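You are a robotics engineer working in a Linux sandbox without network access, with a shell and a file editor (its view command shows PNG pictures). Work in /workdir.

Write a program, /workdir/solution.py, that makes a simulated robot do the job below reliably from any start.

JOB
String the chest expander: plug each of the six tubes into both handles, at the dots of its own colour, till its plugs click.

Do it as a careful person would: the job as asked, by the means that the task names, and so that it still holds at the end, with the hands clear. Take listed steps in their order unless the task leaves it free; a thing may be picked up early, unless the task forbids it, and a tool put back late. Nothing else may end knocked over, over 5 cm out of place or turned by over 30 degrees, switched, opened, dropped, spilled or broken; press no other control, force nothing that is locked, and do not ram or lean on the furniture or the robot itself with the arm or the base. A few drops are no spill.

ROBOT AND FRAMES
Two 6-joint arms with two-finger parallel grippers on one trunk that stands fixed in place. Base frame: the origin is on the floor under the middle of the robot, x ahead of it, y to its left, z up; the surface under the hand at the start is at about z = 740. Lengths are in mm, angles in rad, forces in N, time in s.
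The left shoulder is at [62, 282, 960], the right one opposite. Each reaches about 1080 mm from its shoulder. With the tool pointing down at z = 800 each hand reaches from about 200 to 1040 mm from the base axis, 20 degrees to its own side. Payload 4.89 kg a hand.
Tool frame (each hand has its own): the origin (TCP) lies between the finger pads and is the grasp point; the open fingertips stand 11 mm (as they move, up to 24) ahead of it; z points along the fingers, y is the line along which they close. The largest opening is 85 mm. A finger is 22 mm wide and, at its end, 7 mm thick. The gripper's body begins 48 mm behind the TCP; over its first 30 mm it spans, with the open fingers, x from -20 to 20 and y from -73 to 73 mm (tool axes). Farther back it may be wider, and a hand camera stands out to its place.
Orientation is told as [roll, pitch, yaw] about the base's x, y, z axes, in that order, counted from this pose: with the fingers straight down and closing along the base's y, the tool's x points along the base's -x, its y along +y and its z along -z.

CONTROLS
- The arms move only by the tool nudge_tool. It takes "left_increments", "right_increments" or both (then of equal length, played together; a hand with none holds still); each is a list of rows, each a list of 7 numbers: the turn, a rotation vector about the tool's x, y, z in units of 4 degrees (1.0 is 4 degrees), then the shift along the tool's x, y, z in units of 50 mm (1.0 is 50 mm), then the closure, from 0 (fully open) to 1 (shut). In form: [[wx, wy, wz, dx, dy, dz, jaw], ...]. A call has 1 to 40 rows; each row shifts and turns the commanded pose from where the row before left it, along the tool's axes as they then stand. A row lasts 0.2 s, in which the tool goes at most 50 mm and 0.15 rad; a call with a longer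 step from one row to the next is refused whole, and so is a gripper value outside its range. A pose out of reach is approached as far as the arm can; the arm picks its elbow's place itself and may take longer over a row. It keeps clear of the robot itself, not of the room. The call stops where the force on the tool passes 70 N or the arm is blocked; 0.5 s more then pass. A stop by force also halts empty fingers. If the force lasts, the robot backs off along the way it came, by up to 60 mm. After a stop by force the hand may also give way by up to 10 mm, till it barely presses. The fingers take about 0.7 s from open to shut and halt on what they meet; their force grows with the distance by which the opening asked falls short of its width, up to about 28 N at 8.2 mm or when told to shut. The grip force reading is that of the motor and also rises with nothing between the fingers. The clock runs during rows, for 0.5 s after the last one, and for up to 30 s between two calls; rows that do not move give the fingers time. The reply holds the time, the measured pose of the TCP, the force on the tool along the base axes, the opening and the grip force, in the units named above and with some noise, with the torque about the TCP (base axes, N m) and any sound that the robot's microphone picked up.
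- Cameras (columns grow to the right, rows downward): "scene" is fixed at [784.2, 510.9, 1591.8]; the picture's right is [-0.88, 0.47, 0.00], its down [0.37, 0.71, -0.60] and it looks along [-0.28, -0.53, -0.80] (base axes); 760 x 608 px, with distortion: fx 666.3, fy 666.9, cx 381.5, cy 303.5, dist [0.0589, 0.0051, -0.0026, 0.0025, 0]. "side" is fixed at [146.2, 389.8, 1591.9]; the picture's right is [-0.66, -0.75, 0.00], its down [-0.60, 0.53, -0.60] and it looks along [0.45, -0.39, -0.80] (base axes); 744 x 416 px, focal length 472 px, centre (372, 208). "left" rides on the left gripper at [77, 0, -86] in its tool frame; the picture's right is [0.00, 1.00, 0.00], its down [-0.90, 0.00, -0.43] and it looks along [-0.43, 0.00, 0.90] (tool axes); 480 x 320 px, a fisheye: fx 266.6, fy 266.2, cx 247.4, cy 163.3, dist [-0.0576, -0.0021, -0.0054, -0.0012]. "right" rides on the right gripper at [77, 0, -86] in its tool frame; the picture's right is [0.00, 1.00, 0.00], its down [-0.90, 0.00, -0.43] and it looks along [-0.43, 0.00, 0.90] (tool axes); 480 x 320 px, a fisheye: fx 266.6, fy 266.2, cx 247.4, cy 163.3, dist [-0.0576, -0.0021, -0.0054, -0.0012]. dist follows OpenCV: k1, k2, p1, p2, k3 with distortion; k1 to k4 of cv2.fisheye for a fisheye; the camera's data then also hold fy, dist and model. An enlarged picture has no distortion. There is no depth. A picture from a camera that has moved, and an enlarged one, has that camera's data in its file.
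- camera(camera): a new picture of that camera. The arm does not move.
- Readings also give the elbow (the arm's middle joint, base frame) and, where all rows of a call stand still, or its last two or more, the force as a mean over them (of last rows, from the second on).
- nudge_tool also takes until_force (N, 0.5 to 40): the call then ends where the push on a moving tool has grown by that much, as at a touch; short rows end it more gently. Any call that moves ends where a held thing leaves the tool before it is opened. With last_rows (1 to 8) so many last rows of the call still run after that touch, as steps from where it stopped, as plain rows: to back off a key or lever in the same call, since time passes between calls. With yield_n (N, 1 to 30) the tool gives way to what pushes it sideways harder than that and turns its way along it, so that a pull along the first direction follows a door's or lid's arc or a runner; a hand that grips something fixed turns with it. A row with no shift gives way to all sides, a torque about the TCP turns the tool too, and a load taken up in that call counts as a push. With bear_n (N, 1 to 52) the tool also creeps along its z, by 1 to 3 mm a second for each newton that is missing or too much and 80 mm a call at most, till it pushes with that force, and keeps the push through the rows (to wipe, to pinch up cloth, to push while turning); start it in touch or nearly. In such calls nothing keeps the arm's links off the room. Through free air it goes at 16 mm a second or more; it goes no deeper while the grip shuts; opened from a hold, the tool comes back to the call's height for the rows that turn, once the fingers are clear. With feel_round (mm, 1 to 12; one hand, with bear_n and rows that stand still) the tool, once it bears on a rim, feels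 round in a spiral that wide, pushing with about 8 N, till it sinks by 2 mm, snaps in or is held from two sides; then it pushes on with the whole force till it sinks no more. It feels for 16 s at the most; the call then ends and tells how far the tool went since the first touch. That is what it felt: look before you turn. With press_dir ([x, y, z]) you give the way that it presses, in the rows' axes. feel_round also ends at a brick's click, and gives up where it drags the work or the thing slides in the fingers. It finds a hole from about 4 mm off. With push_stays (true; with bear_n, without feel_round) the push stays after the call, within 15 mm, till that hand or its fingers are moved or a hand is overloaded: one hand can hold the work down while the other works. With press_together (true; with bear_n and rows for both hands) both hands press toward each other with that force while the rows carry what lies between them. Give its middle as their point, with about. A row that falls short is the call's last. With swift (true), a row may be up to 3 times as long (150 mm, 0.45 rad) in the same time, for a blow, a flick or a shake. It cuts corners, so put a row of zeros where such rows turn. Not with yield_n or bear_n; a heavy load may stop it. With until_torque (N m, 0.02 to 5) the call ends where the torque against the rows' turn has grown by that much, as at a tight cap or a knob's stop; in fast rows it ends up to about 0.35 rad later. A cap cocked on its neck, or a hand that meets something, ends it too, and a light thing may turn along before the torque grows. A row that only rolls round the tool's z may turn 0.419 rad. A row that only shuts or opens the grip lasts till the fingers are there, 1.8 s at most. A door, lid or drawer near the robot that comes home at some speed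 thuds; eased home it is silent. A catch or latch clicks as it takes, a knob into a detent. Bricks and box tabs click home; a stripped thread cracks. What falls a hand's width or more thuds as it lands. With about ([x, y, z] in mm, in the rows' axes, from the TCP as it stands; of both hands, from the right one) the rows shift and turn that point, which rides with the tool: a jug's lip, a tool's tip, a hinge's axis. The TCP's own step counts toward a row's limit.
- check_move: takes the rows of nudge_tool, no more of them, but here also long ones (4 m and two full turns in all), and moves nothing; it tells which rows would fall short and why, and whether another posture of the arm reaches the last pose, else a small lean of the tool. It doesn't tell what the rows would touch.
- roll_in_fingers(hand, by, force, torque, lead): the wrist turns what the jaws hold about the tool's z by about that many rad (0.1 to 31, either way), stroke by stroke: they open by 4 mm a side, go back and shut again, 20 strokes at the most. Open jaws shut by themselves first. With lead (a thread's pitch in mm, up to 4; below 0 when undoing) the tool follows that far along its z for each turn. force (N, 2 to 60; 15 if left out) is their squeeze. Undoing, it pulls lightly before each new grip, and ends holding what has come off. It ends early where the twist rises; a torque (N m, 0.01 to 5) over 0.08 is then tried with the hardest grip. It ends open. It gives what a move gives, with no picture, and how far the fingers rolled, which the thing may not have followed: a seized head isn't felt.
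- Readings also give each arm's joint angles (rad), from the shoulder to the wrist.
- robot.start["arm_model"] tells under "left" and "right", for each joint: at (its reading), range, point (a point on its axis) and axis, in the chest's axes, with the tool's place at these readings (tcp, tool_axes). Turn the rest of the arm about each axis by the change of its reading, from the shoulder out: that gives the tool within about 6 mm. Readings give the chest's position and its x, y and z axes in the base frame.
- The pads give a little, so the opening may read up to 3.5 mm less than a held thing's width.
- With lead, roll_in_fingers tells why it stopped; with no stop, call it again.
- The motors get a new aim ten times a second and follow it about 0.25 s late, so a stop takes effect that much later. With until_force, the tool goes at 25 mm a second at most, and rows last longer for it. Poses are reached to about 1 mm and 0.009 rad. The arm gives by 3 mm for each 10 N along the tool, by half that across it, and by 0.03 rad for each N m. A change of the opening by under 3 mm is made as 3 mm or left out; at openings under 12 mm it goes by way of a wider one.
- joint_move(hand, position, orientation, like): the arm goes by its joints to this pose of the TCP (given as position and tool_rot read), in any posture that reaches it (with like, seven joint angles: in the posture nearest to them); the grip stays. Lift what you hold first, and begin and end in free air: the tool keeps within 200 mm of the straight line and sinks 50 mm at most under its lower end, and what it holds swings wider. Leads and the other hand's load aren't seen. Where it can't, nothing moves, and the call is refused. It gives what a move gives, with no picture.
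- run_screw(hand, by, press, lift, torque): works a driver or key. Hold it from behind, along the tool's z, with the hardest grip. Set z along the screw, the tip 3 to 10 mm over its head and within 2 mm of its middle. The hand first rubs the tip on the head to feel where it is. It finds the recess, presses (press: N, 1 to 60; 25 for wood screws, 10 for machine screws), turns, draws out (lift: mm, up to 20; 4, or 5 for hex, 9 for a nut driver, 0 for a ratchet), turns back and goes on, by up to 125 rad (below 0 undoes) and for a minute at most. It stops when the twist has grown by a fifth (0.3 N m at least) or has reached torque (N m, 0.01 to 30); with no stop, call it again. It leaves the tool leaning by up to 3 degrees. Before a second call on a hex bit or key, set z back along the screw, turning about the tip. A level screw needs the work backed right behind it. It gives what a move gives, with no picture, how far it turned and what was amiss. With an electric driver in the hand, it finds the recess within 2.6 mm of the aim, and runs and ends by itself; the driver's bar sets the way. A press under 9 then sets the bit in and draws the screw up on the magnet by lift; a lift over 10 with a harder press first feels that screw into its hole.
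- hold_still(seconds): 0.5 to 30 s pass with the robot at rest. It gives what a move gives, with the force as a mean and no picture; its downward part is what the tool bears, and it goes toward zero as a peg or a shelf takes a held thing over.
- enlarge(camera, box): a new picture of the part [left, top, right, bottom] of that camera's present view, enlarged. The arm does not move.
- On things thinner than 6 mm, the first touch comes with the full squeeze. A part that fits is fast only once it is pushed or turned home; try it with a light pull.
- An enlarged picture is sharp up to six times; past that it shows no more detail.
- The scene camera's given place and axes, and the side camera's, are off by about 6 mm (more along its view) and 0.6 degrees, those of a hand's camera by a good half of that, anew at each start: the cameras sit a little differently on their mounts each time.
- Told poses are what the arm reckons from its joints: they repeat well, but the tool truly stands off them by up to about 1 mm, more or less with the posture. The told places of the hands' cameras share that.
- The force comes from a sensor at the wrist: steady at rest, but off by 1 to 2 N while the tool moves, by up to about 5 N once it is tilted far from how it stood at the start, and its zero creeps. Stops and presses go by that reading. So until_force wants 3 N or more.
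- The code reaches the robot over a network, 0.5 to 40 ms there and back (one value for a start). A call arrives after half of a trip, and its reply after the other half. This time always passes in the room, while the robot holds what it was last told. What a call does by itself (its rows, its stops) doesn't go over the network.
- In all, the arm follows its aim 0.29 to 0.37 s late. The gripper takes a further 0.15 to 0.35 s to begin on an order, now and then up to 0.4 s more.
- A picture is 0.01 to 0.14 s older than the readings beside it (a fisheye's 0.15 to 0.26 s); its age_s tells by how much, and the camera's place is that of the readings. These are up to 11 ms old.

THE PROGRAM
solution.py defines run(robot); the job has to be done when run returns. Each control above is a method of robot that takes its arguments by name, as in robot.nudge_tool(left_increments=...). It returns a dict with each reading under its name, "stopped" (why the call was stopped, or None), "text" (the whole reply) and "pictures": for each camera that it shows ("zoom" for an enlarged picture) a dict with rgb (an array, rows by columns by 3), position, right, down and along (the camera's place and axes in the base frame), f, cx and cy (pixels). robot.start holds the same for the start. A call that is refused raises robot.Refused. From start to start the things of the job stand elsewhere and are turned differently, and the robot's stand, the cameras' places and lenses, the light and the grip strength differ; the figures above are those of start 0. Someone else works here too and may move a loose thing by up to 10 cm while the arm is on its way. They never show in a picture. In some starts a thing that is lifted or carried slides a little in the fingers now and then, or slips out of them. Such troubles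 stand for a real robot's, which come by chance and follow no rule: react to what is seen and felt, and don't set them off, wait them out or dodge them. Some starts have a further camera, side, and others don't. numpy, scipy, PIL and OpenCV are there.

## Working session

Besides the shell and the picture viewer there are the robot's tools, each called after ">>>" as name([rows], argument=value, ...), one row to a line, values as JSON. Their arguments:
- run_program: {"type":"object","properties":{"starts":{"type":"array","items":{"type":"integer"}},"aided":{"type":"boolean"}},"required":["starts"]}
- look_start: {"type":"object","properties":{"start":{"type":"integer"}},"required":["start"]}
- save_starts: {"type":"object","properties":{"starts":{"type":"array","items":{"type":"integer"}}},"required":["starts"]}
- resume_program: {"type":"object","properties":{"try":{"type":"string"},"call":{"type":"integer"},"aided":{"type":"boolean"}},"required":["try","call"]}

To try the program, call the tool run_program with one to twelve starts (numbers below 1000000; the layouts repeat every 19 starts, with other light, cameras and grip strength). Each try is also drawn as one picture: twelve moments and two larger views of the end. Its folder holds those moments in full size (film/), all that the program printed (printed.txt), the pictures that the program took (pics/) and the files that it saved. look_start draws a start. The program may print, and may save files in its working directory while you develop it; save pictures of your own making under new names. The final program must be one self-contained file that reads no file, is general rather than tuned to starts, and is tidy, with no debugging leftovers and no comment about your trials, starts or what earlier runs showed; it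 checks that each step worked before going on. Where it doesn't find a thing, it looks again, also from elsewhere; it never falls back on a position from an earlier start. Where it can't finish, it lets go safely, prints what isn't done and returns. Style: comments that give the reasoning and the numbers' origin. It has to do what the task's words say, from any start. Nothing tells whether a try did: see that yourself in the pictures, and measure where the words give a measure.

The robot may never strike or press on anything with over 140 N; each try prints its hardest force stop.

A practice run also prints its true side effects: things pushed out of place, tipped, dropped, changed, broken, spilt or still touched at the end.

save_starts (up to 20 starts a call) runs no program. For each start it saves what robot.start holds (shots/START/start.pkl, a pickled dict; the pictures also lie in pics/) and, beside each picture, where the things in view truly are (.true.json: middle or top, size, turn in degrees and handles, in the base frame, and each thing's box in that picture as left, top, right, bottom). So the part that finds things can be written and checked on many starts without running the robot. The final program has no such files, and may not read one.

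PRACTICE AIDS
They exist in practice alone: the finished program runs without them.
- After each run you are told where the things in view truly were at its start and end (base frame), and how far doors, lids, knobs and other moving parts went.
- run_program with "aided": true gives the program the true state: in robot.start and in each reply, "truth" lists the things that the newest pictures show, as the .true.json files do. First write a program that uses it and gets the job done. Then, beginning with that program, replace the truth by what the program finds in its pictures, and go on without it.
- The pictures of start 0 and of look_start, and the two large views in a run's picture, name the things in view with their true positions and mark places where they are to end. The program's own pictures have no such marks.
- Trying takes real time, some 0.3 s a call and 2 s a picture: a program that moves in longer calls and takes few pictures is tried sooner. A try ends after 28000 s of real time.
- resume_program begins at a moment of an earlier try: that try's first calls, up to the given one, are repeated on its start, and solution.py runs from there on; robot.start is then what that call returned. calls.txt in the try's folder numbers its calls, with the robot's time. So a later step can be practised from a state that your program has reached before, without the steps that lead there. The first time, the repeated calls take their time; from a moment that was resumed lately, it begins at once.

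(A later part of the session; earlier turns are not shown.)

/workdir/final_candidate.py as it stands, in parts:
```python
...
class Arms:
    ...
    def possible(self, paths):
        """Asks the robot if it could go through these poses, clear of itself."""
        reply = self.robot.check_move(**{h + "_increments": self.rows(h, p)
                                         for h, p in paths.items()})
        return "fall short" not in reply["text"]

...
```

>>> run_program(starts=[2000,2001,2002,2003,2004,2005,2006,2007,2008,2009])

```text
start 2000: the program ran to its end; ended at 452 s after 407 calls; force stops 0; side effects: none; picture: runs/022_start2000/film.png
truly, at the start (base frame, mm): yellow tube middle [622.0, -74.0, 745.0]; yellow plug middle [624.0, 103.0, 747.0], turned -174.0 degrees; yellow plug middle [620.0, -251.0, 747.0], turned -2.0 degrees; red tube middle [460.0, -38.0, 745.0]; red plug middle [506.0, 132.0, 747.0], turned 165.0 degrees; red plug middle [415.0, -209.0, 747.0], turned -15.0 degrees; green tube middle [724.0, -2.0, 745.0]; green plug middle [699.0, 173.0, 747.0], turned -35.0 degrees; green plug middle [749.0, -176.0, 747.0], turned 8.0 degrees; blue tube middle [553.0, -111.0, 745.0]; blue plug middle [552.0, 66.0, 747.0], turned -179.0 degrees; blue plug middle [554.0, -287.0, 747.0], turned -1.0 degrees; purple tube middle [712.0, -173.0, 748.0]; purple plug middle [767.0, -6.0, 747.0], turned -178.0 degrees; purple plug middle [668.0, -344.0, 747.0], turned -11.0 degrees; black tube middle [592.0, -142.0, 745.0]
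truly, at the end (base frame, mm): yellow tube middle [738.0, -119.0, 756.0]; yellow plug middle [740.0, 54.0, 770.0], turned 130.0 degrees; yellow plug middle [739.0, -293.0, 770.0], turned 48.0 degrees; red tube middle [770.0, -120.0, 756.0]; red plug middle [769.0, 54.0, 770.0], turned 164.0 degrees; red plug middle [768.0, -294.0, 770.0], turned 17.0 degrees; green tube middle [800.0, -121.0, 756.0]; green plug middle [798.0, 53.0, 770.0], turned 89.0 degrees; green plug middle [798.0, -294.0, 770.0], turned 107.0 degrees; blue tube middle [824.0, -120.0, 756.0]; blue plug middle [827.0, 53.0, 770.0], turned 111.0 degrees; blue plug middle [826.0, -294.0, 770.0], turned 60.0 degrees; purple tube middle [849.0, -120.0, 756.0]; purple plug middle [855.0, 53.0, 770.0], turned 177.0 degrees; purple plug middle [855.0, -293.0, 770.0], turned 0.0 degrees; black tube middle [882.0, -120.0, 756.0]
All six tubes are strung.

start 2001: the program ran to its end; ended at 510 s after 435 calls; force stops 0; side effects: none; picture: runs/022_start2001/film.png
truly, at the start (base frame, mm): yellow tube middle [657.0, 55.0, 745.0]; yellow plug middle [660.0, 231.0, 747.0], turned -174.0 degrees; yellow plug middle [655.0, -122.0, 747.0], turned -3.0 degrees; red tube middle [570.0, -120.0, 745.0]; red plug middle [567.0, 57.0, 747.0], turned -179.0 degrees; red plug middle [575.0, -296.0, 747.0], turned 1.0 degrees; green tube middle [747.0, -24.0, 748.0]; green plug middle [734.0, 152.0, 747.0], turned 1.0 degrees; green plug middle [762.0, -200.0, 747.0], turned -174.0 degrees; blue tube middle [536.0, 39.0, 745.0]; blue plug middle [523.0, 215.0, 747.0], turned -175.0 degrees; blue plug middle [550.0, -137.0, 747.0], turned 4.0 degrees; purple tube middle [718.0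, -89.0, 748.0]; purple plug middle [706.0, 86.0, 747.0], turned 179.0 degrees; purple plug middle [752.0, -262.0, 747.0], turned -6.0 degrees; black tube middle [735.0, -181.0, 745.0]
truly, at the end (base frame, mm): yellow tube middle [789.0, -71.0, 757.0]; yellow plug middle [790.0, 103.0, 770.0], turned 35.0 degrees; yellow plug middle [789.0, -244.0, 770.0], turned -37.0 degrees; red tube middle [823.0, -70.0, 756.0]; red plug middle [819.0, 103.0, 770.0], turned 119.0 degrees; red plug middle [819.0, -243.0, 770.0], turned 39.0 degrees; green tube middle [851.0, -70.0, 756.0]; green plug middle [848.0, 104.0, 770.0], turned 24.0 degrees; green plug middle [848.0, -243.0, 770.0], turned 160.0 degrees; blue tube middle [873.0, -70.0, 756.0]; blue plug middle [876.0, 103.0, 770.0], turned 111.0 degrees; blue plug middle [876.0, -244.0, 770.0], turned 99.0 degrees; purple tube middle [907.0, -70.0, 756.0]; purple plug middle [905.0, 104.0, 770.0], turned 12.0 degrees; purple plug middle [905.0, -243.0, 770.0], turned 40.0 degrees; black tube middle [935.0, -70.0, 757.0]
All six tubes are strung.

start 2002: the program ran to its end; ended at 547 s after 452 calls; force stops 0; side effects: none; picture: runs/022_start2002/film.png
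truly, at the start (base frame, mm): yellow tube middle [796.0, 58.0, 745.0]; yellow plug middle [657.0, 164.0, 747.0], turned -132.0 degrees; yellow plug middle [955.0, -13.0, 747.0], turned 74.0 degrees; red tube middle [555.0, -134.0, 745.0]; red plug middle [585.0, 40.0, 747.0], turned 170.0 degrees; red plug middle [526.0, -308.0, 747.0], turned -10.0 degrees; green tube middle [776.0, 6.0, 749.0]; green plug middle [761.0, 182.0, 747.0], turned -163.0 degrees; green plug middle [798.0, -169.0, 747.0], turned 8.0 degrees; blue tube middle [605.0, -23.0, 745.0]; blue plug middle [606.0, 153.0, 747.0], turned -179.0 degrees; blue plug middle [605.0, -200.0, 747.0], turned -1.0 degrees; purple tube middle [692.0, -84.0, 745.0]; purple plug middle [706.0, 91.0, 747.0], turned 176.0 degrees; purple plug middle [678.0, -260.0, 747.0], turned -6.0 degrees; black tube middle [620.0, -137.0, 745.0]
truly, at the end (base frame, mm): yellow tube middle [789.0, -71.0, 757.0]; yellow plug middle [790.0, 103.0, 770.0], turned 175.0 degrees; yellow plug middle [789.0, -244.0, 770.0], turned 4.0 degrees; red tube middle [821.0, -70.0, 757.0]; red plug middle [819.0, 104.0, 770.0], turned 161.0 degrees; red plug middle [819.0, -243.0, 770.0], turned 11.0 degrees; green tube middle [845.0, -70.0, 756.0]; green plug middle [848.0, 104.0, 770.0], turned 59.0 degrees; green plug middle [847.0, -243.0, 770.0], turned 130.0 degrees; blue tube middle [875.0, -70.0, 757.0]; blue plug middle [876.0, 104.0, 770.0], turned 165.0 degrees; blue plug middle [876.0, -244.0, 770.0], turned 37.0 degrees; purple tube middle [905.0, -70.0, 756.0]; purple plug middle [906.0, 103.0, 770.0], turned 6.0 degrees; purple plug middle [906.0, -244.0, 770.0], turned 132.0 degrees; black tube middle [933.0,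 -69.0, 757.0]
All six tubes are strung.

start 2003: the program ran to its end; ended at 494 s after 416 calls; force stops 0; side effects: none; picture: runs/022_start2003/film.png
truly, at the start (base frame, mm): yellow tube middle [592.0, -18.0, 745.0]; yellow plug middle [560.0, 155.0, 747.0], turned -166.0 degrees; yellow plug middle [624.0, -192.0, 747.0], turned 9.0 degrees; red tube middle [476.0, -69.0, 745.0]; red plug middle [441.0, 104.0, 747.0], turned -168.0 degrees; red plug middle [511.0, -242.0, 747.0], turned 11.0 degrees; green tube middle [725.0, -79.0, 745.0]; green plug middle [689.0, 94.0, 747.0], turned 8.0 degrees; green plug middle [766.0, -250.0, 747.0], turned -169.0 degrees; blue tube middle [679.0, 25.0, 745.0]; blue plug middle [630.0, 195.0, 747.0], turned -164.0 degrees; blue plug middle [732.0, -143.0, 747.0], turned 18.0 degrees; purple tube middle [649.0, -168.0, 745.0]; purple plug middle [637.0, 8.0, 747.0], turned -180.0 degrees; purple plug middle [669.0, -344.0, 747.0], turned 6.0 degrees; black tube middle [694.0, -200.0, 753.0]
truly, at the end (base frame, mm): yellow tube middle [737.0, -120.0, 756.0]; yellow plug middle [739.0, 54.0, 770.0], turned -67.0 degrees; yellow plug middle [740.0, -293.0, 770.0], turned 128.0 degrees; red tube middle [771.0, -120.0, 758.0]; red plug middle [768.0, 55.0, 770.0], turned 171.0 degrees; red plug middle [769.0, -294.0, 770.0], turned 10.0 degrees; green tube middle [797.0, -119.0, 757.0]; green plug middle [797.0, 55.0, 770.0], turned 13.0 degrees; green plug middle [798.0, -294.0, 770.0], turned 167.0 degrees; blue tube middle [826.0, -120.0, 758.0]; blue plug middle [826.0, 55.0, 770.0], turned 104.0 degrees; blue plug middle [827.0, -294.0, 770.0], turned 66.0 degrees; purple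 tube middle [855.0, -120.0, 756.0]; purple plug middle [856.0, 54.0, 770.0], turned 37.0 degrees; purple plug middle [856.0, -293.0, 770.0], turned 134.0 degrees; black tube middle [890.0, -120.0, 759.0]
All six tubes are strung.

start 2004: the program ran to its end; ended at 450 s after 404 calls; force stops 0; side effects: none; picture: runs/022_start2004/film.png
truly, at the start (base frame, mm): yellow tube middle [624.0, 32.0, 749.0]; yellow plug middle [566.0, 198.0, 747.0], turned -165.0 degrees; yellow plug middle [705.0, -124.0, 747.0], turned 17.0 degrees; red tube middle [493.0, -4.0, 745.0]; red plug middle [460.0, 169.0, 747.0], turned -169.0 degrees; red plug middle [526.0, -177.0, 747.0], turned 11.0 degrees; green tube middle [772.0, 41.0, 745.0]; green plug middle [715.0, 208.0, 747.0], turned -162.0 degrees; green plug middle [832.0, -125.0, 747.0], turned 19.0 degrees; blue tube middle [587.0, -41.0, 745.0]; blue plug middle [567.0, 135.0, 747.0], turned -172.0 degrees; blue plug middle [605.0, -216.0, 747.0], turned 6.0 degrees; purple tube middle [782.0, -142.0, 750.0]; purple plug middle [854.0, 19.0, 747.0], turned -24.0 degrees; purple plug middle [709.0, -302.0, 747.0], turned 158.0 degrees; black tube middle [643.0, -126.0, 745.0]
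truly, at the end (base frame, mm): yellow tube middle [785.0, -69.0, 758.0]; yellow plug middle [789.0, 104.0, 770.0], turned 180.0 degrees; yellow plug middle [789.0, -243.0, 770.0], turned 1.0 degrees; red tube middle [820.0, -69.0, 756.0]; red plug middle [819.0, 104.0, 770.0], turned 164.0 degrees; red plug middle [819.0, -243.0, 770.0], turned 23.0 degrees; green tube middle [844.0, -70.0, 756.0]; green plug middle [847.0, 104.0, 770.0], turned 51.0 degrees; green plug middle [847.0, -243.0, 770.0], turned 135.0 degrees; blue tube middle [873.0, -70.0, 756.0]; blue plug middle [876.0, 103.0, 770.0], turned 155.0 degrees; blue plug middle [876.0, -243.0, 770.0], turned 48.0 degrees; purple tube middle [906.0, -70.0, 757.0]; purple plug middle [905.0, 104.0, 770.0], turned 14.0 degrees; purple plug middle [906.0, -244.0, 770.0], turned 75.0 degrees; black tube middle [933.0, -70.0, 758.0]
All six tubes are strung.

start 2005: the program ran to its end; ended at 497 s after 436 calls; force stops 0; side effects: none; picture: runs/022_start2005/film.png
truly, at the start (base frame, mm): yellow tube middle [536.0, 26.0, 747.0]; yellow plug middle [609.0, 186.0, 747.0], turned 158.0 degrees; yellow plug middle [460.0, -133.0, 747.0], turned -25.0 degrees; red tube middle [503.0, -19.0, 745.0]; red plug middle [511.0, 158.0, 747.0], turned 175.0 degrees; red plug middle [506.0, -195.0, 747.0], turned 3.0 degrees; green tube middle [719.0, 47.0, 745.0]; green plug middle [699.0, 222.0, 747.0], turned 3.0 degrees; green plug middle [757.0, -125.0, 747.0], turned -163.0 degrees; blue tube middle [540.0, -46.0, 749.0]; blue plug middle [508.0, 127.0, 757.0], turned 16.0 degrees; blue plug middle [554.0, -221.0, 747.0], turned -180.0 degrees; purple tube middle [689.0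, -44.0, 745.0]; purple plug middle [658.0, 130.0, 747.0], turned 10.0 degrees; purple plug middle [725.0, -217.0, 747.0], turned -164.0 degrees; black tube middle [591.0, -96.0, 745.0]
truly, at the end (base frame, mm): yellow tube middle [737.0, -70.0, 756.0]; yellow plug middle [740.0, 103.0, 770.0], turned -178.0 degrees; yellow plug middle [739.0, -244.0, 770.0], turned 17.0 degrees; red tube middle [772.0, -70.0, 757.0]; red plug middle [769.0, 104.0, 770.0], turned 24.0 degrees; red plug middle [769.0, -244.0, 770.0], turned 147.0 degrees; green tube middle [792.0, -70.0, 761.0]; green plug middle [797.0, 104.0, 770.0], turned 2.0 degrees; green plug middle [798.0, -244.0, 770.0], turned 177.0 degrees; blue tube middle [827.0, -70.0, 758.0]; blue plug middle [827.0, 104.0, 770.0], turned 173.0 degrees; blue plug middle [826.0, -244.0, 770.0], turned 9.0 degrees; purple tube middle [858.0, -70.0, 756.0]; purple plug middle [856.0, 104.0, 770.0], turned 6.0 degrees; purple plug middle [856.0, -244.0, 770.0], turned 176.0 degrees; black tube middle [883.0, -70.0, 758.0]
All six tubes are strung.

start 2006: the program ran to its end; ended at 523 s after 449 calls; force stops 0; side effects: none; picture: runs/022_start2006/film.png
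truly, at the start (base frame, mm): yellow tube middle [718.0, -62.0, 749.0]; yellow plug middle [673.0, 108.0, 747.0], turned 12.0 degrees; yellow plug middle [767.0, -232.0, 747.0], turned -163.0 degrees; red tube middle [598.0, -216.0, 749.0]; red plug middle [709.0, -80.0, 758.0], turned -33.0 degrees; red plug middle [468.0, -335.0, 747.0], turned 131.0 degrees; green tube middle [670.0, -121.0, 745.0]; green plug middle [654.0, 54.0, 747.0], turned -175.0 degrees; green plug middle [683.0, -298.0, 747.0], turned 4.0 degrees; blue tube middle [496.0, -93.0, 745.0]; blue plug middle [557.0, 73.0, 747.0], turned 159.0 degrees; blue plug middle [441.0, -260.0, 747.0], turned -15.0 degrees; purple tube middle [709.0, -233.0, 745.0]; purple plug middle [733.0, -58.0, 747.0], turned 7.0 degrees; purple plug middle [690.0, -408.0, 747.0], turned 175.0 degrees; black tube middle [478.0, -104.0, 749.0]
truly, at the end (base frame, mm): yellow tube middle [747.0, -170.0, 759.0]; yellow plug middle [740.0, 3.0, 770.0], turned 0.0 degrees; yellow plug middle [739.0, -344.0, 770.0], turned -180.0 degrees; red tube middle [777.0, -170.0, 759.0]; red plug middle [769.0, 4.0, 770.0], turned 1.0 degrees; red plug middle [769.0, -344.0, 770.0], turned 179.0 degrees; green tube middle [805.0, -169.0, 757.0]; green plug middle [798.0, 4.0, 770.0], turned 106.0 degrees; green plug middle [798.0, -343.0, 770.0], turned 26.0 degrees; blue tube middle [827.0, -170.0, 757.0]; blue plug middle [826.0, 4.0, 770.0], turned 150.0 degrees; blue plug middle [827.0, -344.0, 770.0], turned 28.0 degrees; purple tube middle [855.0, -170.0, 758.0]; purple plug middle [856.0, 4.0, 770.0], turned 180.0 degrees; purple plug middle [855.0, -344.0, 770.0], turned -1.0 degrees; black tube middle [891.0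, -170.0, 760.0]
All six tubes are strung.

start 2007: the program ran to its end; ended at 482 s after 434 calls; force stops 0; side effects: none; picture: runs/022_start2007/film.png
truly, at the start (base frame, mm): yellow tube middle [725.0, -4.0, 745.0]; yellow plug middle [683.0, 168.0, 747.0], turned -165.0 degrees; yellow plug middle [767.0, -175.0, 747.0], turned 13.0 degrees; red tube middle [543.0, -15.0, 745.0]; red plug middle [544.0, 161.0, 747.0], turned 178.0 degrees; red plug middle [543.0, -192.0, 747.0], turned 0.0 degrees; green tube middle [722.0, -72.0, 745.0]; green plug middle [685.0, 101.0, 747.0], turned 12.0 degrees; green plug middle [758.0, -245.0, 747.0], turned -169.0 degrees; blue tube middle [581.0, -86.0, 745.0]; blue plug middle [575.0, 90.0, 747.0], turned -1.0 degrees; blue plug middle [601.0, -261.0, 747.0], turned -172.0 degrees; purple tube middle [699.0, -150.0, 748.0]; purple plug middle [739.0, 22.0, 747.0], turned -167.0 degrees; purple plug middle [664.0, -323.0, 747.0], turned -10.0 degrees; black tube middle [690.0, -207.0, 748.0]
truly, at the end (base frame, mm): yellow tube middle [789.0, -120.0, 756.0]; yellow plug middle [790.0, 53.0, 770.0], turned 142.0 degrees; yellow plug middle [789.0, -293.0, 770.0], turned 9.0 degrees; red tube middle [820.0, -120.0, 756.0]; red plug middle [819.0, 54.0, 770.0], turned 128.0 degrees; red plug middle [819.0, -294.0, 770.0], turned 54.0 degrees; green tube middle [845.0, -120.0, 759.0]; green plug middle [848.0, 54.0, 770.0], turned 24.0 degrees; green plug middle [848.0, -294.0, 770.0], turned 179.0 degrees; blue tube middle [874.0, -120.0, 757.0]; blue plug middle [876.0, 54.0, 770.0], turned 15.0 degrees; blue plug middle [876.0, -294.0, 770.0], turned 155.0 degrees; purple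 tube middle [905.0, -120.0, 758.0]; purple plug middle [906.0, 54.0, 770.0], turned 0.0 degrees; purple plug middle [905.0, -294.0, 770.0], turned 175.0 degrees; black tube middle [930.0, -120.0, 758.0]
All six tubes are strung.

start 2008: the program ran to its end; ended at 508 s after 427 calls; force stops 0; side effects: none; picture: runs/022_start2008/film.png
truly, at the start (base frame, mm): yellow tube middle [740.0, 87.0, 747.0]; yellow plug middle [705.0, 259.0, 747.0], turned -162.0 degrees; yellow plug middle [748.0, -89.0, 747.0], turned -22.0 degrees; red tube middle [505.0, 15.0, 745.0]; red plug middle [514.0, 192.0, 747.0], turned 177.0 degrees; red plug middle [496.0, -161.0, 747.0], turned -3.0 degrees; green tube middle [758.0, -15.0, 745.0]; green plug middle [683.0, 144.0, 747.0], turned 29.0 degrees; green plug middle [813.0, -183.0, 747.0], turned -166.0 degrees; blue tube middle [599.0, -10.0, 745.0]; blue plug middle [594.0, 166.0, 747.0], turned -177.0 degrees; blue plug middle [605.0, -187.0, 747.0], turned 1.0 degrees; purple tube middle [729.0, -25.0, 749.0]; purple plug middle [748.0, 150.0, 747.0], turned -178.0 degrees; purple plug middle [711.0, -200.0, 747.0], turned -7.0 degrees; black tube middle [642.0, -85.0, 745.0]
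truly, at the end (base frame, mm): yellow tube middle [789.0, -70.0, 757.0]; yellow plug middle [790.0, 104.0, 770.0], turned 155.0 degrees; yellow plug middle [790.0, -244.0, 770.0], turned 33.0 degrees; red tube middle [824.0, -70.0, 757.0]; red plug middle [819.0, 103.0, 770.0], turned 145.0 degrees; red plug middle [819.0, -244.0, 770.0], turned 35.0 degrees; green tube middle [853.0, -70.0, 756.0]; green plug middle [848.0, 104.0, 770.0], turned 125.0 degrees; green plug middle [848.0, -243.0, 770.0], turned 26.0 degrees; blue tube middle [875.0, -69.0, 756.0]; blue plug middle [876.0, 104.0, 770.0], turned 96.0 degrees; blue plug middle [876.0, -243.0, 770.0], turned 63.0 degrees; purple tube middle [903.0, -70.0, 756.0]; purple plug middle [906.0, 103.0, 770.0], turned 7.0 degrees; purple plug middle [906.0, -244.0, 770.0], turned 155.0 degrees; black tube middle [934.0, -70.0, 757.0]
All six tubes are strung.

start 2009: the program ran to its end; ended at 481 s after 425 calls; force stops 0; side effects: none; picture: runs/022_start2009/film.png
truly, at the start (base frame, mm): yellow tube middle [688.0, 6.0, 746.0]; yellow plug middle [657.0, 179.0, 747.0], turned -172.0 degrees; yellow plug middle [741.0, -162.0, 747.0], turned 22.0 degrees; red tube middle [486.0, -61.0, 745.0]; red plug middle [490.0, 116.0, 747.0], turned 179.0 degrees; red plug middle [481.0, -237.0, 747.0], turned -2.0 degrees; green tube middle [657.0, -108.0, 751.0]; green plug middle [576.0, 48.0, 747.0], turned 22.0 degrees; green plug middle [752.0, -256.0, 748.0], turned -134.0 degrees; blue tube middle [565.0, -78.0, 745.0]; blue plug middle [562.0, 98.0, 747.0], turned -1.0 degrees; blue plug middle [566.0, -255.0, 747.0], turned -180.0 degrees; purple tube middle [754.0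, -152.0, 752.0]; purple plug middle [876.0, -31.0, 747.0], turned -74.0 degrees; purple plug middle [679.0, -307.0, 747.0], turned 166.0 degrees; black tube middle [680.0, -180.0, 748.0]
truly, at the end (base frame, mm): yellow tube middle [737.0, -120.0, 756.0]; yellow plug middle [740.0, 53.0, 770.0], turned 34.0 degrees; yellow plug middle [739.0, -294.0, 770.0], turned 162.0 degrees; red tube middle [773.0, -120.0, 757.0]; red plug middle [768.0, 53.0, 770.0], turned 171.0 degrees; red plug middle [768.0, -293.0, 770.0], turned -5.0 degrees; green tube middle [791.0, -120.0, 760.0]; green plug middle [798.0, 54.0, 770.0], turned 6.0 degrees; green plug middle [797.0, -294.0, 770.0], turned 173.0 degrees; blue tube middle [833.0, -120.0, 757.0]; blue plug middle [827.0, 53.0, 770.0], turned 130.0 degrees; blue plug middle [827.0, -294.0, 770.0], turned 20.0 degrees; purple tube middle [856.0, -121.0, 758.0]; purple plug middle [856.0, 53.0, 770.0], turned -178.0 degrees; purple plug middle [855.0, -294.0, 770.0], turned 0.0 degrees; black tube middle [891.0, -120.0, 759.0]
All six tubes are strung.
```

>>> run_program(starts=[2010,2011,2012,2013,2014,2015,2016,2017,2018])

```text
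start 2010: the program ran to its end; ended at 564 s after 491 calls; force stops 0; side effects: none; picture: runs/023_start2010/film.png
truly, at the start (base frame, mm): yellow tube middle [655.0, -23.0, 745.0]; yellow plug middle [655.0, 153.0, 747.0], turned -176.0 degrees; yellow plug middle [655.0, -200.0, 747.0], turned -2.0 degrees; red tube middle [534.0, -69.0, 749.0]; red plug middle [500.0, 104.0, 747.0], turned 8.0 degrees; red plug middle [583.0, -238.0, 747.0], turned -146.0 degrees; green tube middle [733.0, 55.0, 752.0]; green plug middle [688.0, 225.0, 747.0], turned 16.0 degrees; green plug middle [776.0, -115.0, 749.0], turned -122.0 degrees; blue tube middle [559.0, -43.0, 745.0]; blue plug middle [588.0, 130.0, 747.0], turned -5.0 degrees; blue plug middle [513.0, -213.0, 747.0], turned 164.0 degrees; purple tube middle [757.0, -32.0, 745.0]; purple plug middle [743.0, 144.0, 747.0], turned -178.0 degrees; purple plug middle [770.0, -208.0, 747.0], turned 2.0 degrees; black tube middle [732.0, -134.0, 748.0]
truly, at the end (base frame, mm): yellow tube middle [789.0, -70.0, 757.0]; yellow plug middle [789.0, 104.0, 770.0], turned 178.0 degrees; yellow plug middle [790.0, -244.0, 770.0], turned -1.0 degrees; red tube middle [822.0, -70.0, 758.0]; red plug middle [819.0, 104.0, 770.0], turned 152.0 degrees; red plug middle [819.0, -244.0, 770.0], turned 12.0 degrees; green tube middle [847.0, -71.0, 756.0]; green plug middle [848.0, 103.0, 770.0], turned 69.0 degrees; green plug middle [848.0, -244.0, 770.0], turned 82.0 degrees; blue tube middle [871.0, -70.0, 756.0]; blue plug middle [876.0, 103.0, 770.0], turned 126.0 degrees; blue plug middle [876.0, -243.0, 770.0], turned 60.0 degrees; purple tube middle [902.0, -70.0, 756.0]; purple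 plug middle [906.0, 103.0, 770.0], turned 2.0 degrees; purple plug middle [905.0, -244.0, 770.0], turned 158.0 degrees; black tube middle [937.0, -70.0, 758.0]
All six tubes are strung.

start 2011: the program ran to its end; ended at 544 s after 453 calls; force stops 0; side effects: none; picture: runs/023_start2011/film.png
truly, at the start (base frame, mm): yellow tube middle [599.0, -78.0, 748.0]; yellow plug middle [652.0, 90.0, 747.0], turned -15.0 degrees; yellow plug middle [536.0, -242.0, 747.0], turned 180.0 degrees; red tube middle [499.0, -254.0, 745.0]; red plug middle [484.0, -78.0, 747.0], turned -175.0 degrees; red plug middle [513.0, -429.0, 747.0], turned 5.0 degrees; green tube middle [631.0, -77.0, 748.0]; green plug middle [548.0, 79.0, 747.0], turned -137.0 degrees; green plug middle [699.0, -239.0, 747.0], turned 19.0 degrees; blue tube middle [470.0, -70.0, 745.0]; blue plug middle [508.0, 102.0, 747.0], turned 168.0 degrees; blue plug middle [435.0, -243.0, 747.0], turned 170.0 degrees; purple tube middle [531.0, -130.0, 748.0]; purple plug middle [452.0, 28.0, 747.0], turned -118.0 degrees; purple plug middle [592.0, -295.0, 747.0], turned 15.0 degrees; black tube middle [603.0, -279.0, 745.0]
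truly, at the end (base frame, mm): yellow tube middle [689.0, -170.0, 757.0]; yellow plug middle [689.0, 4.0, 770.0], turned 175.0 degrees; yellow plug middle [690.0, -344.0, 770.0], turned 8.0 degrees; red tube middle [727.0, -170.0, 761.0]; red plug middle [719.0, 4.0, 770.0], turned 166.0 degrees; red plug middle [719.0, -343.0, 770.0], turned 5.0 degrees; green tube middle [745.0, -169.0, 757.0]; green plug middle [747.0, 5.0, 770.0], turned 42.0 degrees; green plug middle [748.0, -343.0, 770.0], turned 132.0 degrees; blue tube middle [778.0, -170.0, 756.0]; blue plug middle [777.0, 4.0, 770.0], turned 40.0 degrees; blue plug middle [777.0, -344.0, 770.0], turned 165.0 degrees; purple tube middle [804.0, -170.0, 757.0]; purple plug middle [806.0, 4.0, 770.0], turned 178.0 degrees; purple plug middle [806.0, -344.0, 770.0], turned 1.0 degrees; black tube middle [832.0, -170.0, 758.0]
All six tubes are strung.

start 2012: the program ran to its end; ended at 493 s after 411 calls; force stops 0; side effects: none; picture: runs/023_start2012/film.png
truly, at the start (base frame, mm): yellow tube middle [815.0, 84.0, 745.0]; yellow plug middle [699.0, 213.0, 747.0], turned 33.0 degrees; yellow plug middle [962.0, -9.0, 747.0], turned -113.0 degrees; red tube middle [512.0, 6.0, 745.0]; red plug middle [485.0, 181.0, 747.0], turned -171.0 degrees; red plug middle [538.0, -169.0, 747.0], turned 9.0 degrees; green tube middle [725.0, -18.0, 745.0]; green plug middle [700.0, 157.0, 747.0], turned 10.0 degrees; green plug middle [748.0, -193.0, 747.0], turned -172.0 degrees; blue tube middle [553.0, -51.0, 745.0]; blue plug middle [552.0, 125.0, 747.0], turned -179.0 degrees; blue plug middle [554.0, -228.0, 747.0], turned -1.0 degrees; purple tube middle [686.0, -132.0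, 745.0]; purple plug middle [693.0, 45.0, 747.0], turned -178.0 degrees; purple plug middle [680.0, -308.0, 747.0], turned -4.0 degrees; black tube middle [627.0, -97.0, 745.0]
truly, at the end (base frame, mm): yellow tube middle [793.0, -70.0, 759.0]; yellow plug middle [790.0, 104.0, 770.0], turned -1.0 degrees; yellow plug middle [789.0, -244.0, 770.0], turned -176.0 degrees; red tube middle [822.0, -70.0, 757.0]; red plug middle [819.0, 104.0, 770.0], turned -177.0 degrees; red plug middle [819.0, -243.0, 770.0], turned -3.0 degrees; green tube middle [841.0, -69.0, 761.0]; green plug middle [848.0, 104.0, 770.0], turned 5.0 degrees; green plug middle [848.0, -243.0, 770.0], turned 160.0 degrees; blue tube middle [883.0, -70.0, 759.0]; blue plug middle [876.0, 104.0, 770.0], turned 127.0 degrees; blue plug middle [876.0, -244.0, 770.0], turned 72.0 degrees; purple tube middle [906.0, -70.0, 757.0]; purple plug middle [906.0, 104.0, 770.0], turned 2.0 degrees; purple plug middle [906.0, -244.0, 770.0], turned -44.0 degrees; black tube middle [936.0, -70.0, 756.0]
All six tubes are strung.

start 2013: the program ran to its end; ended at 542 s after 478 calls; force stops 0; side effects: none; picture: runs/023_start2013/film.png
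truly, at the start (base frame, mm): yellow tube middle [512.0, -26.0, 748.0]; yellow plug middle [549.0, 145.0, 747.0], turned -8.0 degrees; yellow plug middle [450.0, -191.0, 747.0], turned 173.0 degrees; red tube middle [497.0, -167.0, 745.0]; red plug middle [486.0, 9.0, 747.0], turned 2.0 degrees; red plug middle [502.0, -344.0, 747.0], turned -2.0 degrees; green tube middle [689.0, -13.0, 748.0]; green plug middle [604.0, 141.0, 747.0], turned 26.0 degrees; green plug middle [787.0, -159.0, 747.0], turned -127.0 degrees; blue tube middle [616.0, -21.0, 748.0]; blue plug middle [700.0, 134.0, 747.0], turned 169.0 degrees; blue plug middle [546.0, -183.0, 747.0], turned -21.0 degrees; purple tube middle [708.0, -178.0, 745.0]; purple plug middle [728.0, -2.0, 747.0], turned 175.0 degrees; purple plug middle [696.0, -354.0, 747.0], turned -2.0 degrees; black tube middle [592.0, -133.0, 748.0]
truly, at the end (base frame, mm): yellow tube middle [740.0, -120.0, 756.0]; yellow plug middle [740.0, 53.0, 770.0], turned 177.0 degrees; yellow plug middle [739.0, -294.0, 770.0], turned 1.0 degrees; red tube middle [773.0, -121.0, 757.0]; red plug middle [769.0, 53.0, 770.0], turned 153.0 degrees; red plug middle [769.0, -294.0, 770.0], turned 20.0 degrees; green tube middle [796.0, -120.0, 756.0]; green plug middle [798.0, 53.0, 770.0], turned 32.0 degrees; green plug middle [797.0, -294.0, 770.0], turned 160.0 degrees; blue tube middle [826.0, -121.0, 756.0]; blue plug middle [827.0, 53.0, 770.0], turned 117.0 degrees; blue plug middle [826.0, -294.0, 770.0], turned 36.0 degrees; purple tube middle [855.0, -120.0, 757.0]; purple plug middle [856.0, 54.0, 770.0], turned -175.0 degrees; purple plug middle [855.0, -294.0, 770.0], turned 2.0 degrees; black tube middle [887.0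, -121.0, 756.0]
All six tubes are strung.

start 2014: the program ran to its end; ended at 464 s after 409 calls; force stops 0; side effects: none; picture: runs/023_start2014/film.png
truly, at the start (base frame, mm): yellow tube middle [605.0, 48.0, 745.0]; yellow plug middle [575.0, 222.0, 747.0], turned -171.0 degrees; yellow plug middle [632.0, -126.0, 747.0], turned 7.0 degrees; red tube middle [480.0, 2.0, 745.0]; red plug middle [457.0, 177.0, 747.0], turned -172.0 degrees; red plug middle [504.0, -173.0, 747.0], turned 8.0 degrees; green tube middle [713.0, -49.0, 749.0]; green plug middle [692.0, 125.0, 747.0], turned -177.0 degrees; green plug middle [766.0, -216.0, 747.0], turned 13.0 degrees; blue tube middle [560.0, -48.0, 745.0]; blue plug middle [559.0, 129.0, 747.0], turned 0.0 degrees; blue plug middle [559.0, -225.0, 747.0], turned -180.0 degrees; purple tube middle [690.0, -157.0, 745.0]; purple plug middle [744.0, 11.0, 747.0], turned 166.0 degrees; purple plug middle [638.0, -326.0, 747.0], turned -14.0 degrees; black tube middle [639.0, -1.0, 754.0]
truly, at the end (base frame, mm): yellow tube middle [739.0, -70.0, 756.0]; yellow plug middle [740.0, 104.0, 770.0], turned 116.0 degrees; yellow plug middle [739.0, -243.0, 770.0], turned 46.0 degrees; red tube middle [773.0, -70.0, 756.0]; red plug middle [769.0, 103.0, 770.0], turned 166.0 degrees; red plug middle [769.0, -243.0, 770.0], turned 13.0 degrees; green tube middle [804.0, -70.0, 756.0]; green plug middle [798.0, 103.0, 770.0], turned 4.0 degrees; green plug middle [798.0, -244.0, 770.0], turned 175.0 degrees; blue tube middle [828.0, -70.0, 757.0]; blue plug middle [827.0, 104.0, 770.0], turned 5.0 degrees; blue plug middle [826.0, -244.0, 770.0], turned 178.0 degrees; purple tube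 middle [855.0, -70.0, 758.0]; purple plug middle [856.0, 104.0, 770.0], turned 172.0 degrees; purple plug middle [855.0, -244.0, 770.0], turned -3.0 degrees; black tube middle [883.0, -70.0, 757.0]
All six tubes are strung.

start 2015: the program ran to its end; ended at 555 s after 452 calls; force stops 0; side effects: none; picture: runs/023_start2015/film.png
truly, at the start (base frame, mm): yellow tube middle [630.0, 73.0, 750.0]; yellow plug middle [719.0, 225.0, 747.0], turned -29.0 degrees; yellow plug middle [538.0, -76.0, 749.0], turned -174.0 degrees; red tube middle [573.0, -122.0, 748.0]; red plug middle [550.0, 53.0, 747.0], turned -170.0 degrees; red plug middle [594.0, -297.0, 747.0], turned 5.0 degrees; green tube middle [821.0, -15.0, 745.0]; green plug middle [791.0, 159.0, 747.0], turned 10.0 degrees; green plug middle [850.0, -189.0, 747.0], turned -170.0 degrees; blue tube middle [598.0, 27.0, 745.0]; blue plug middle [658.0, 193.0, 747.0], turned 161.0 degrees; blue plug middle [540.0, -139.0, 747.0], turned -15.0 degrees; purple tube middle [752.0, -18.0, 745.0]; purple plug middle [747.0, 158.0, 747.0], turned -171.0 degrees; purple plug middle [759.0, -195.0, 747.0], turned 0.0 degrees; black tube middle [674.0, -131.0, 745.0]
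truly, at the end (base frame, mm): yellow tube middle [836.0, -70.0, 756.0]; yellow plug middle [839.0, 104.0, 770.0], turned 71.0 degrees; yellow plug middle [839.0, -244.0, 770.0], turned 142.0 degrees; red tube middle [863.0, -70.0, 760.0]; red plug middle [868.0, 103.0, 770.0], turned 180.0 degrees; red plug middle [869.0, -244.0, 770.0], turned 0.0 degrees; green tube middle [894.0, -70.0, 758.0]; green plug middle [897.0, 104.0, 770.0], turned 21.0 degrees; green plug middle [897.0, -244.0, 770.0], turned 162.0 degrees; blue tube middle [926.0, -70.0, 759.0]; blue plug middle [927.0, 104.0, 770.0], turned 3.0 degrees; blue plug middle [926.0, -244.0, 770.0], turned -41.0 degrees; purple tube middle [955.0, -70.0, 757.0]; purple plug middle [956.0, 104.0, 770.0], turned 5.0 degrees; purple plug middle [955.0, -244.0, 770.0], turned 174.0 degrees; black tube middle [984.0, -70.0, 757.0]
All six tubes are strung.

start 2016: the program ran to its end; ended at 447 s after 411 calls; force stops 0; side effects: none; picture: runs/023_start2016/film.png
truly, at the start (base frame, mm): yellow tube middle [756.0, 64.0, 745.0]; yellow plug middle [701.0, 231.0, 747.0], turned 15.0 degrees; yellow plug middle [814.0, -103.0, 747.0], turned -162.0 degrees; red tube middle [475.0, 22.0, 745.0]; red plug middle [452.0, 197.0, 747.0], turned -173.0 degrees; red plug middle [498.0, -153.0, 747.0], turned 7.0 degrees; green tube middle [761.0, -15.0, 745.0]; green plug middle [709.0, 153.0, 747.0], turned 17.0 degrees; green plug middle [813.0, -184.0, 747.0], turned -164.0 degrees; blue tube middle [563.0, 12.0, 745.0]; blue plug middle [584.0, 187.0, 747.0], turned 174.0 degrees; blue plug middle [542.0, -163.0, 747.0], turned -8.0 degrees; purple tube middle [730.0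, -131.0, 747.0]; purple plug middle [756.0, 43.0, 753.0], turned -7.0 degrees; purple plug middle [703.0, -306.0, 747.0], turned 172.0 degrees; black tube middle [624.0, -103.0, 745.0]
truly, at the end (base frame, mm): yellow tube middle [789.0, -69.0, 757.0]; yellow plug middle [790.0, 104.0, 770.0], turned -6.0 degrees; yellow plug middle [790.0, -243.0, 770.0], turned 167.0 degrees; red tube middle [823.0, -70.0, 757.0]; red plug middle [819.0, 104.0, 770.0], turned 164.0 degrees; red plug middle [819.0, -244.0, 770.0], turned 23.0 degrees; green tube middle [849.0, -70.0, 756.0]; green plug middle [848.0, 104.0, 770.0], turned 58.0 degrees; green plug middle [848.0, -244.0, 770.0], turned 151.0 degrees; blue tube middle [877.0, -70.0, 757.0]; blue plug middle [877.0, 104.0, 770.0], turned 111.0 degrees; blue plug middle [877.0, -244.0, 770.0], turned 40.0 degrees; purple tube middle [905.0, -70.0, 757.0]; purple plug middle [906.0, 104.0, 770.0], turned 17.0 degrees; purple plug middle [905.0, -244.0, 770.0], turned -5.0 degrees; black tube middle [932.0, -70.0, 758.0]
All six tubes are strung.

start 2017: the program ran to its end; ended at 483 s after 430 calls; force stops 0; side effects: none; picture: runs/023_start2017/film.png
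truly, at the start (base frame, mm): yellow tube middle [725.0, 15.0, 745.0]; yellow plug middle [665.0, 182.0, 747.0], turned 21.0 degrees; yellow plug middle [779.0, -153.0, 747.0], turned -164.0 degrees; red tube middle [492.0, -3.0, 745.0]; red plug middle [462.0, 170.0, 747.0], turned 5.0 degrees; red plug middle [547.0, -170.0, 747.0], turned -156.0 degrees; green tube middle [730.0, -37.0, 749.0]; green plug middle [742.0, 139.0, 747.0], turned -175.0 degrees; green plug middle [735.0, -213.0, 747.0], turned 3.0 degrees; blue tube middle [608.0, -82.0, 745.0]; blue plug middle [664.0, 82.0, 747.0], turned -30.0 degrees; blue plug middle [602.0, -255.0, 747.0], turned -173.0 degrees; purple tube middle [630.0, -127.0, 747.0]; purple plug middle [528.0, 16.0, 747.0], turned -147.0 degrees; purple plug middle [747.0, -259.0, 747.0], turned 43.0 degrees; black tube middle [511.0, 29.0, 749.0]
truly, at the end (base frame, mm): yellow tube middle [787.0, -71.0, 757.0]; yellow plug middle [789.0, 103.0, 770.0], turned 24.0 degrees; yellow plug middle [789.0, -244.0, 770.0], turned 138.0 degrees; red tube middle [823.0, -70.0, 756.0]; red plug middle [818.0, 103.0, 770.0], turned 16.0 degrees; red plug middle [819.0, -243.0, 770.0], turned -179.0 degrees; green tube middle [841.0, -69.0, 760.0]; green plug middle [848.0, 104.0, 770.0], turned 12.0 degrees; green plug middle [848.0, -243.0, 770.0], turned 165.0 degrees; blue tube middle [879.0, -70.0, 757.0]; blue plug middle [876.0, 104.0, 770.0], turned 0.0 degrees; blue plug middle [877.0, -244.0, 770.0], turned -180.0 degrees; purple tube middle [901.0, -70.0, 758.0]; purple plug middle [905.0, 104.0, 770.0], turned 179.0 degrees; purple plug middle [906.0, -244.0, 770.0], turned 0.0 degrees; black tube middle [934.0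, -70.0, 758.0]
All six tubes are strung.

start 2018: the program ran to its end; ended at 536 s after 447 calls; force stops 0; side effects: none; picture: runs/023_start2018/film.png
truly, at the start (base frame, mm): yellow tube middle [641.0, -92.0, 745.0]; yellow plug middle [591.0, 78.0, 747.0], turned 15.0 degrees; yellow plug middle [700.0, -258.0, 747.0], turned -158.0 degrees; red tube middle [407.0, -125.0, 748.0]; red plug middle [464.0, 42.0, 747.0], turned 171.0 degrees; red plug middle [358.0, -294.0, 747.0], turned -15.0 degrees; green tube middle [632.0, -146.0, 751.0]; green plug middle [628.0, 30.0, 747.0], turned 2.0 degrees; green plug middle [641.0, -322.0, 747.0], turned -175.0 degrees; blue tube middle [419.0, -16.0, 745.0]; blue plug middle [413.0, 160.0, 747.0], turned -180.0 degrees; blue plug middle [423.0, -192.0, 747.0], turned 0.0 degrees; purple tube middle [634.0, -199.0, 748.0]; purple plug middle [720.0, -47.0, 747.0], turned 148.0 degrees; purple plug middle [577.0, -365.0, 747.0], turned -15.0 degrees; black tube middle [534.0, -125.0, 745.0]
truly, at the end (base frame, mm): yellow tube middle [685.0, -170.0, 757.0]; yellow plug middle [689.0, 4.0, 770.0], turned 5.0 degrees; yellow plug middle [689.0, -344.0, 770.0], turned 176.0 degrees; red tube middle [721.0, -170.0, 756.0]; red plug middle [718.0, 3.0, 770.0], turned 152.0 degrees; red plug middle [718.0, -344.0, 770.0], turned 15.0 degrees; green tube middle [753.0, -170.0, 761.0]; green plug middle [748.0, 4.0, 770.0], turned -1.0 degrees; green plug middle [748.0, -344.0, 770.0], turned -178.0 degrees; blue tube middle [775.0, -170.0, 757.0]; blue plug middle [776.0, 4.0, 770.0], turned 169.0 degrees; blue plug middle [776.0, -344.0, 770.0], turned 11.0 degrees; purple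 tube middle [801.0, -170.0, 757.0]; purple plug middle [805.0, 4.0, 770.0], turned 180.0 degrees; purple plug middle [805.0, -344.0, 770.0], turned 0.0 degrees; black tube middle [832.0, -171.0, 757.0]
All six tubes are strung.
```

```bash
cd /workdir && md5sum solution.py && ls runs | tail -3 && ls runs/022_start2000/pics | tail -6 && ls runs/022_start2000/pics | wc -l && tail -4 runs/022_start2000/calls.txt
```

```text
cac7b63bef19ad0e15c4de18aad0f233  solution.py
023_start2016
023_start2017
023_start2018
416_zoom.json
416_zoom.png
449_zoom.json
449_zoom.png
450_zoom.json
450_zoom.png
150
404 450.1 s nudge_tool
405 452.1 s nudge_tool
406 452.1 s enlarge
407 452.2 s enlarge
```

```bash
cd /workdir && md5sum solution.py final_candidate.py && cat > t33.py <<'EOF'
import glob,json,re,cv2,numpy as np
runs=sorted(glob.glob('runs/022_*')+glob.glob('runs/023_*')); tiles=[]
for r in runs:
    assert open(r+'/solution.py').read()==open('solution.py').read()
    fs=sorted(glob.glob(r+'/pics/*_zoom.png'),key=lambda f:int(f.split('/')[-1].split('_')[0]))[-2:]
    pair=[]
    for f in fs:
        im=cv2.imread(f); h,w=im.shape[:2]; im=im[int(.45*h):int(.75*h),int(.16*w):int(.84*w)]
        pair.append(cv2.convertScaleAbs(cv2.resize(im,(320,142)),alpha=170/np.percentile(im,75)))
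    t=np.hstack(pair); cv2.putText(t,r[-4:],(2,14),0,0.5,(255,255,255),2); tiles.append(t)
    s=''.join({'nudge_tool':'n','enlarge':'e','check_move':'c'}.get(l.split()[-1],'?') for l in open(r+'/calls.txt') if l[0].isdigit())
    out=[]
    for part in s.split('eeee')[1:]:
        m=re.match(r'c+n(e+)(.*)',part); hands,rest=len(m[1]),re.sub('nee$','n',m[2])
        looks=rest.count('e'); out.append((f'S{looks}' if looks else 'P' if hands==2 else 'T')+f':{len(rest)-looks}')
    print(r[-4:],' '.join(out))
tiles+=[np.zeros_like(tiles[0])]*(-len(tiles)%3)
cv2.imwrite('v/a.png',np.vstack([np.hstack(tiles[k:k+3]) for k in range(0,len(tiles),3)]))
EOF
python t33.py
```

```text
cac7b63bef19ad0e15c4de18aad0f233  solution.py
cac7b63bef19ad0e15c4de18aad0f233  final_candidate.py
2000 S2:47 S2:48 P:15 S2:45 T:13 S2:46 S2:46 S2:48
2001 S2:46 P:15 S2:46 T:13 S2:45 T:13 S2:51 S2:46 S2:53
2002 T:13 P:15 P:15 S2:46 S2:46 S2:46 P:15 S2:48 S2:46 S2:47
2003 P:15 S2:46 S2:46 P:15 S2:47 S2:46 S2:48 S2:53
2004 P:15 S2:45 S2:46 P:15 S2:46 S2:46 S2:46 S2:46
2005 S2:48 S2:46 T:13 S2:48 P:15 S2:48 P:15 S2:49 S2:46
2006 P:15 P:15 P:15 S2:46 S2:46 P:15 S2:46 S2:46 S2:46 S2:44
2007 S2:47 S2:47 P:15 S2:46 P:15 S2:48 T:13 S2:49 S2:47
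2008 S2:48 S2:46 T:13 T:13 P:15 S2:47 S2:47 S2:46 S2:47
2009 P:15 P:15 S2:46 S2:46 P:15 S2:45 S2:46 S2:45 S2:45
2010 P:15 S2:45 T:13 P:15 S2:46 S2:47 T:13 P:15 S2:44 P:15 S2:46 S2:47
2011 P:15 S2:47 P:15 S2:47 P:15 S2:47 P:15 S2:46 S2:46 S2:45
2012 P:15 T:13 S2:47 S2:47 S2:48 S2:47 S2:48 S2:48
2013 P:15 S2:49 P:15 P:15 S2:46 S2:45 P:15 S2:47 P:15 S2:46 S2:47
2014 S2:47 P:15 S2:47 P:15 S2:47 S2:46 S2:47 S2:46
2015 S2:46 S2:46 P:15 S2:48 T:13 P:15 S2:46 P:15 S2:47 S2:46
2016 S2:47 S2:48 P:15 S2:46 P:15 S2:47 S2:46 S2:47
2017 P:15 S2:47 P:15 S2:47 P:15 S2:47 S2:46 S2:46 S2:45
2018 S2:47 P:15 S2:46 T:13 P:15 S2:46 P:15 S2:47 S2:45 S2:44
```

View /workdir/v/a.png

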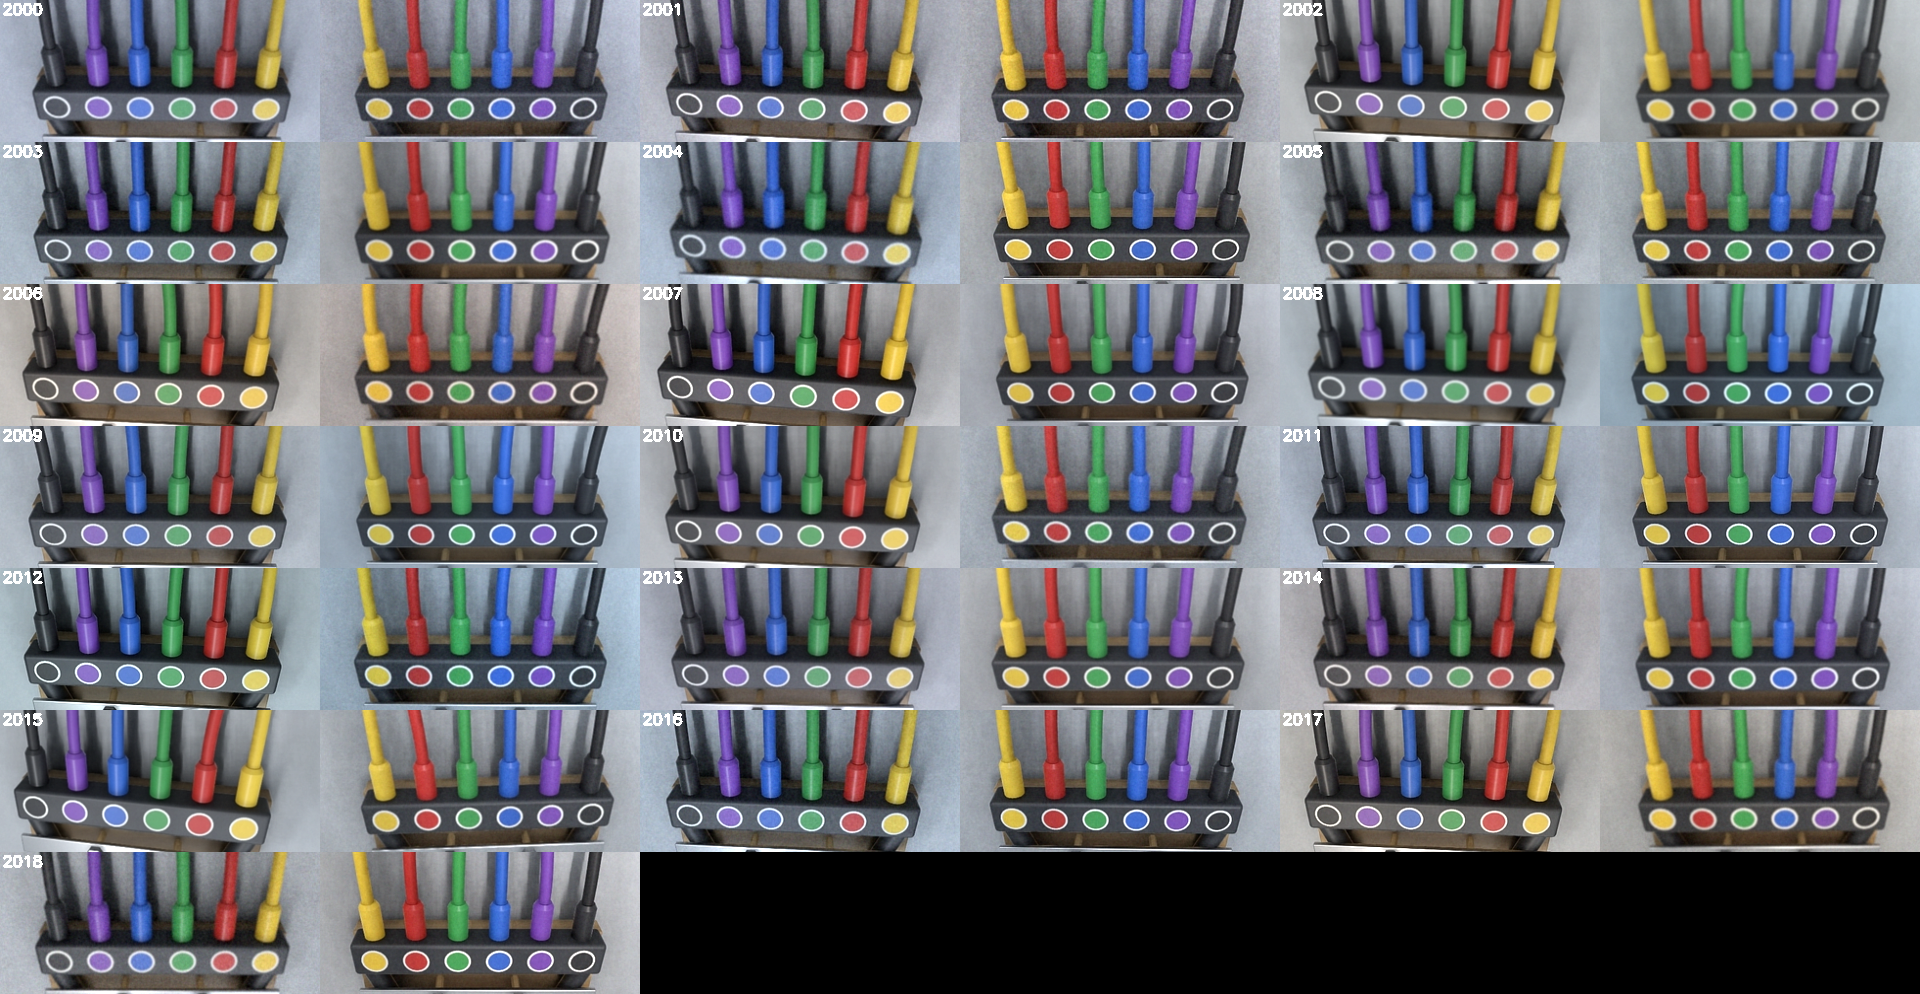

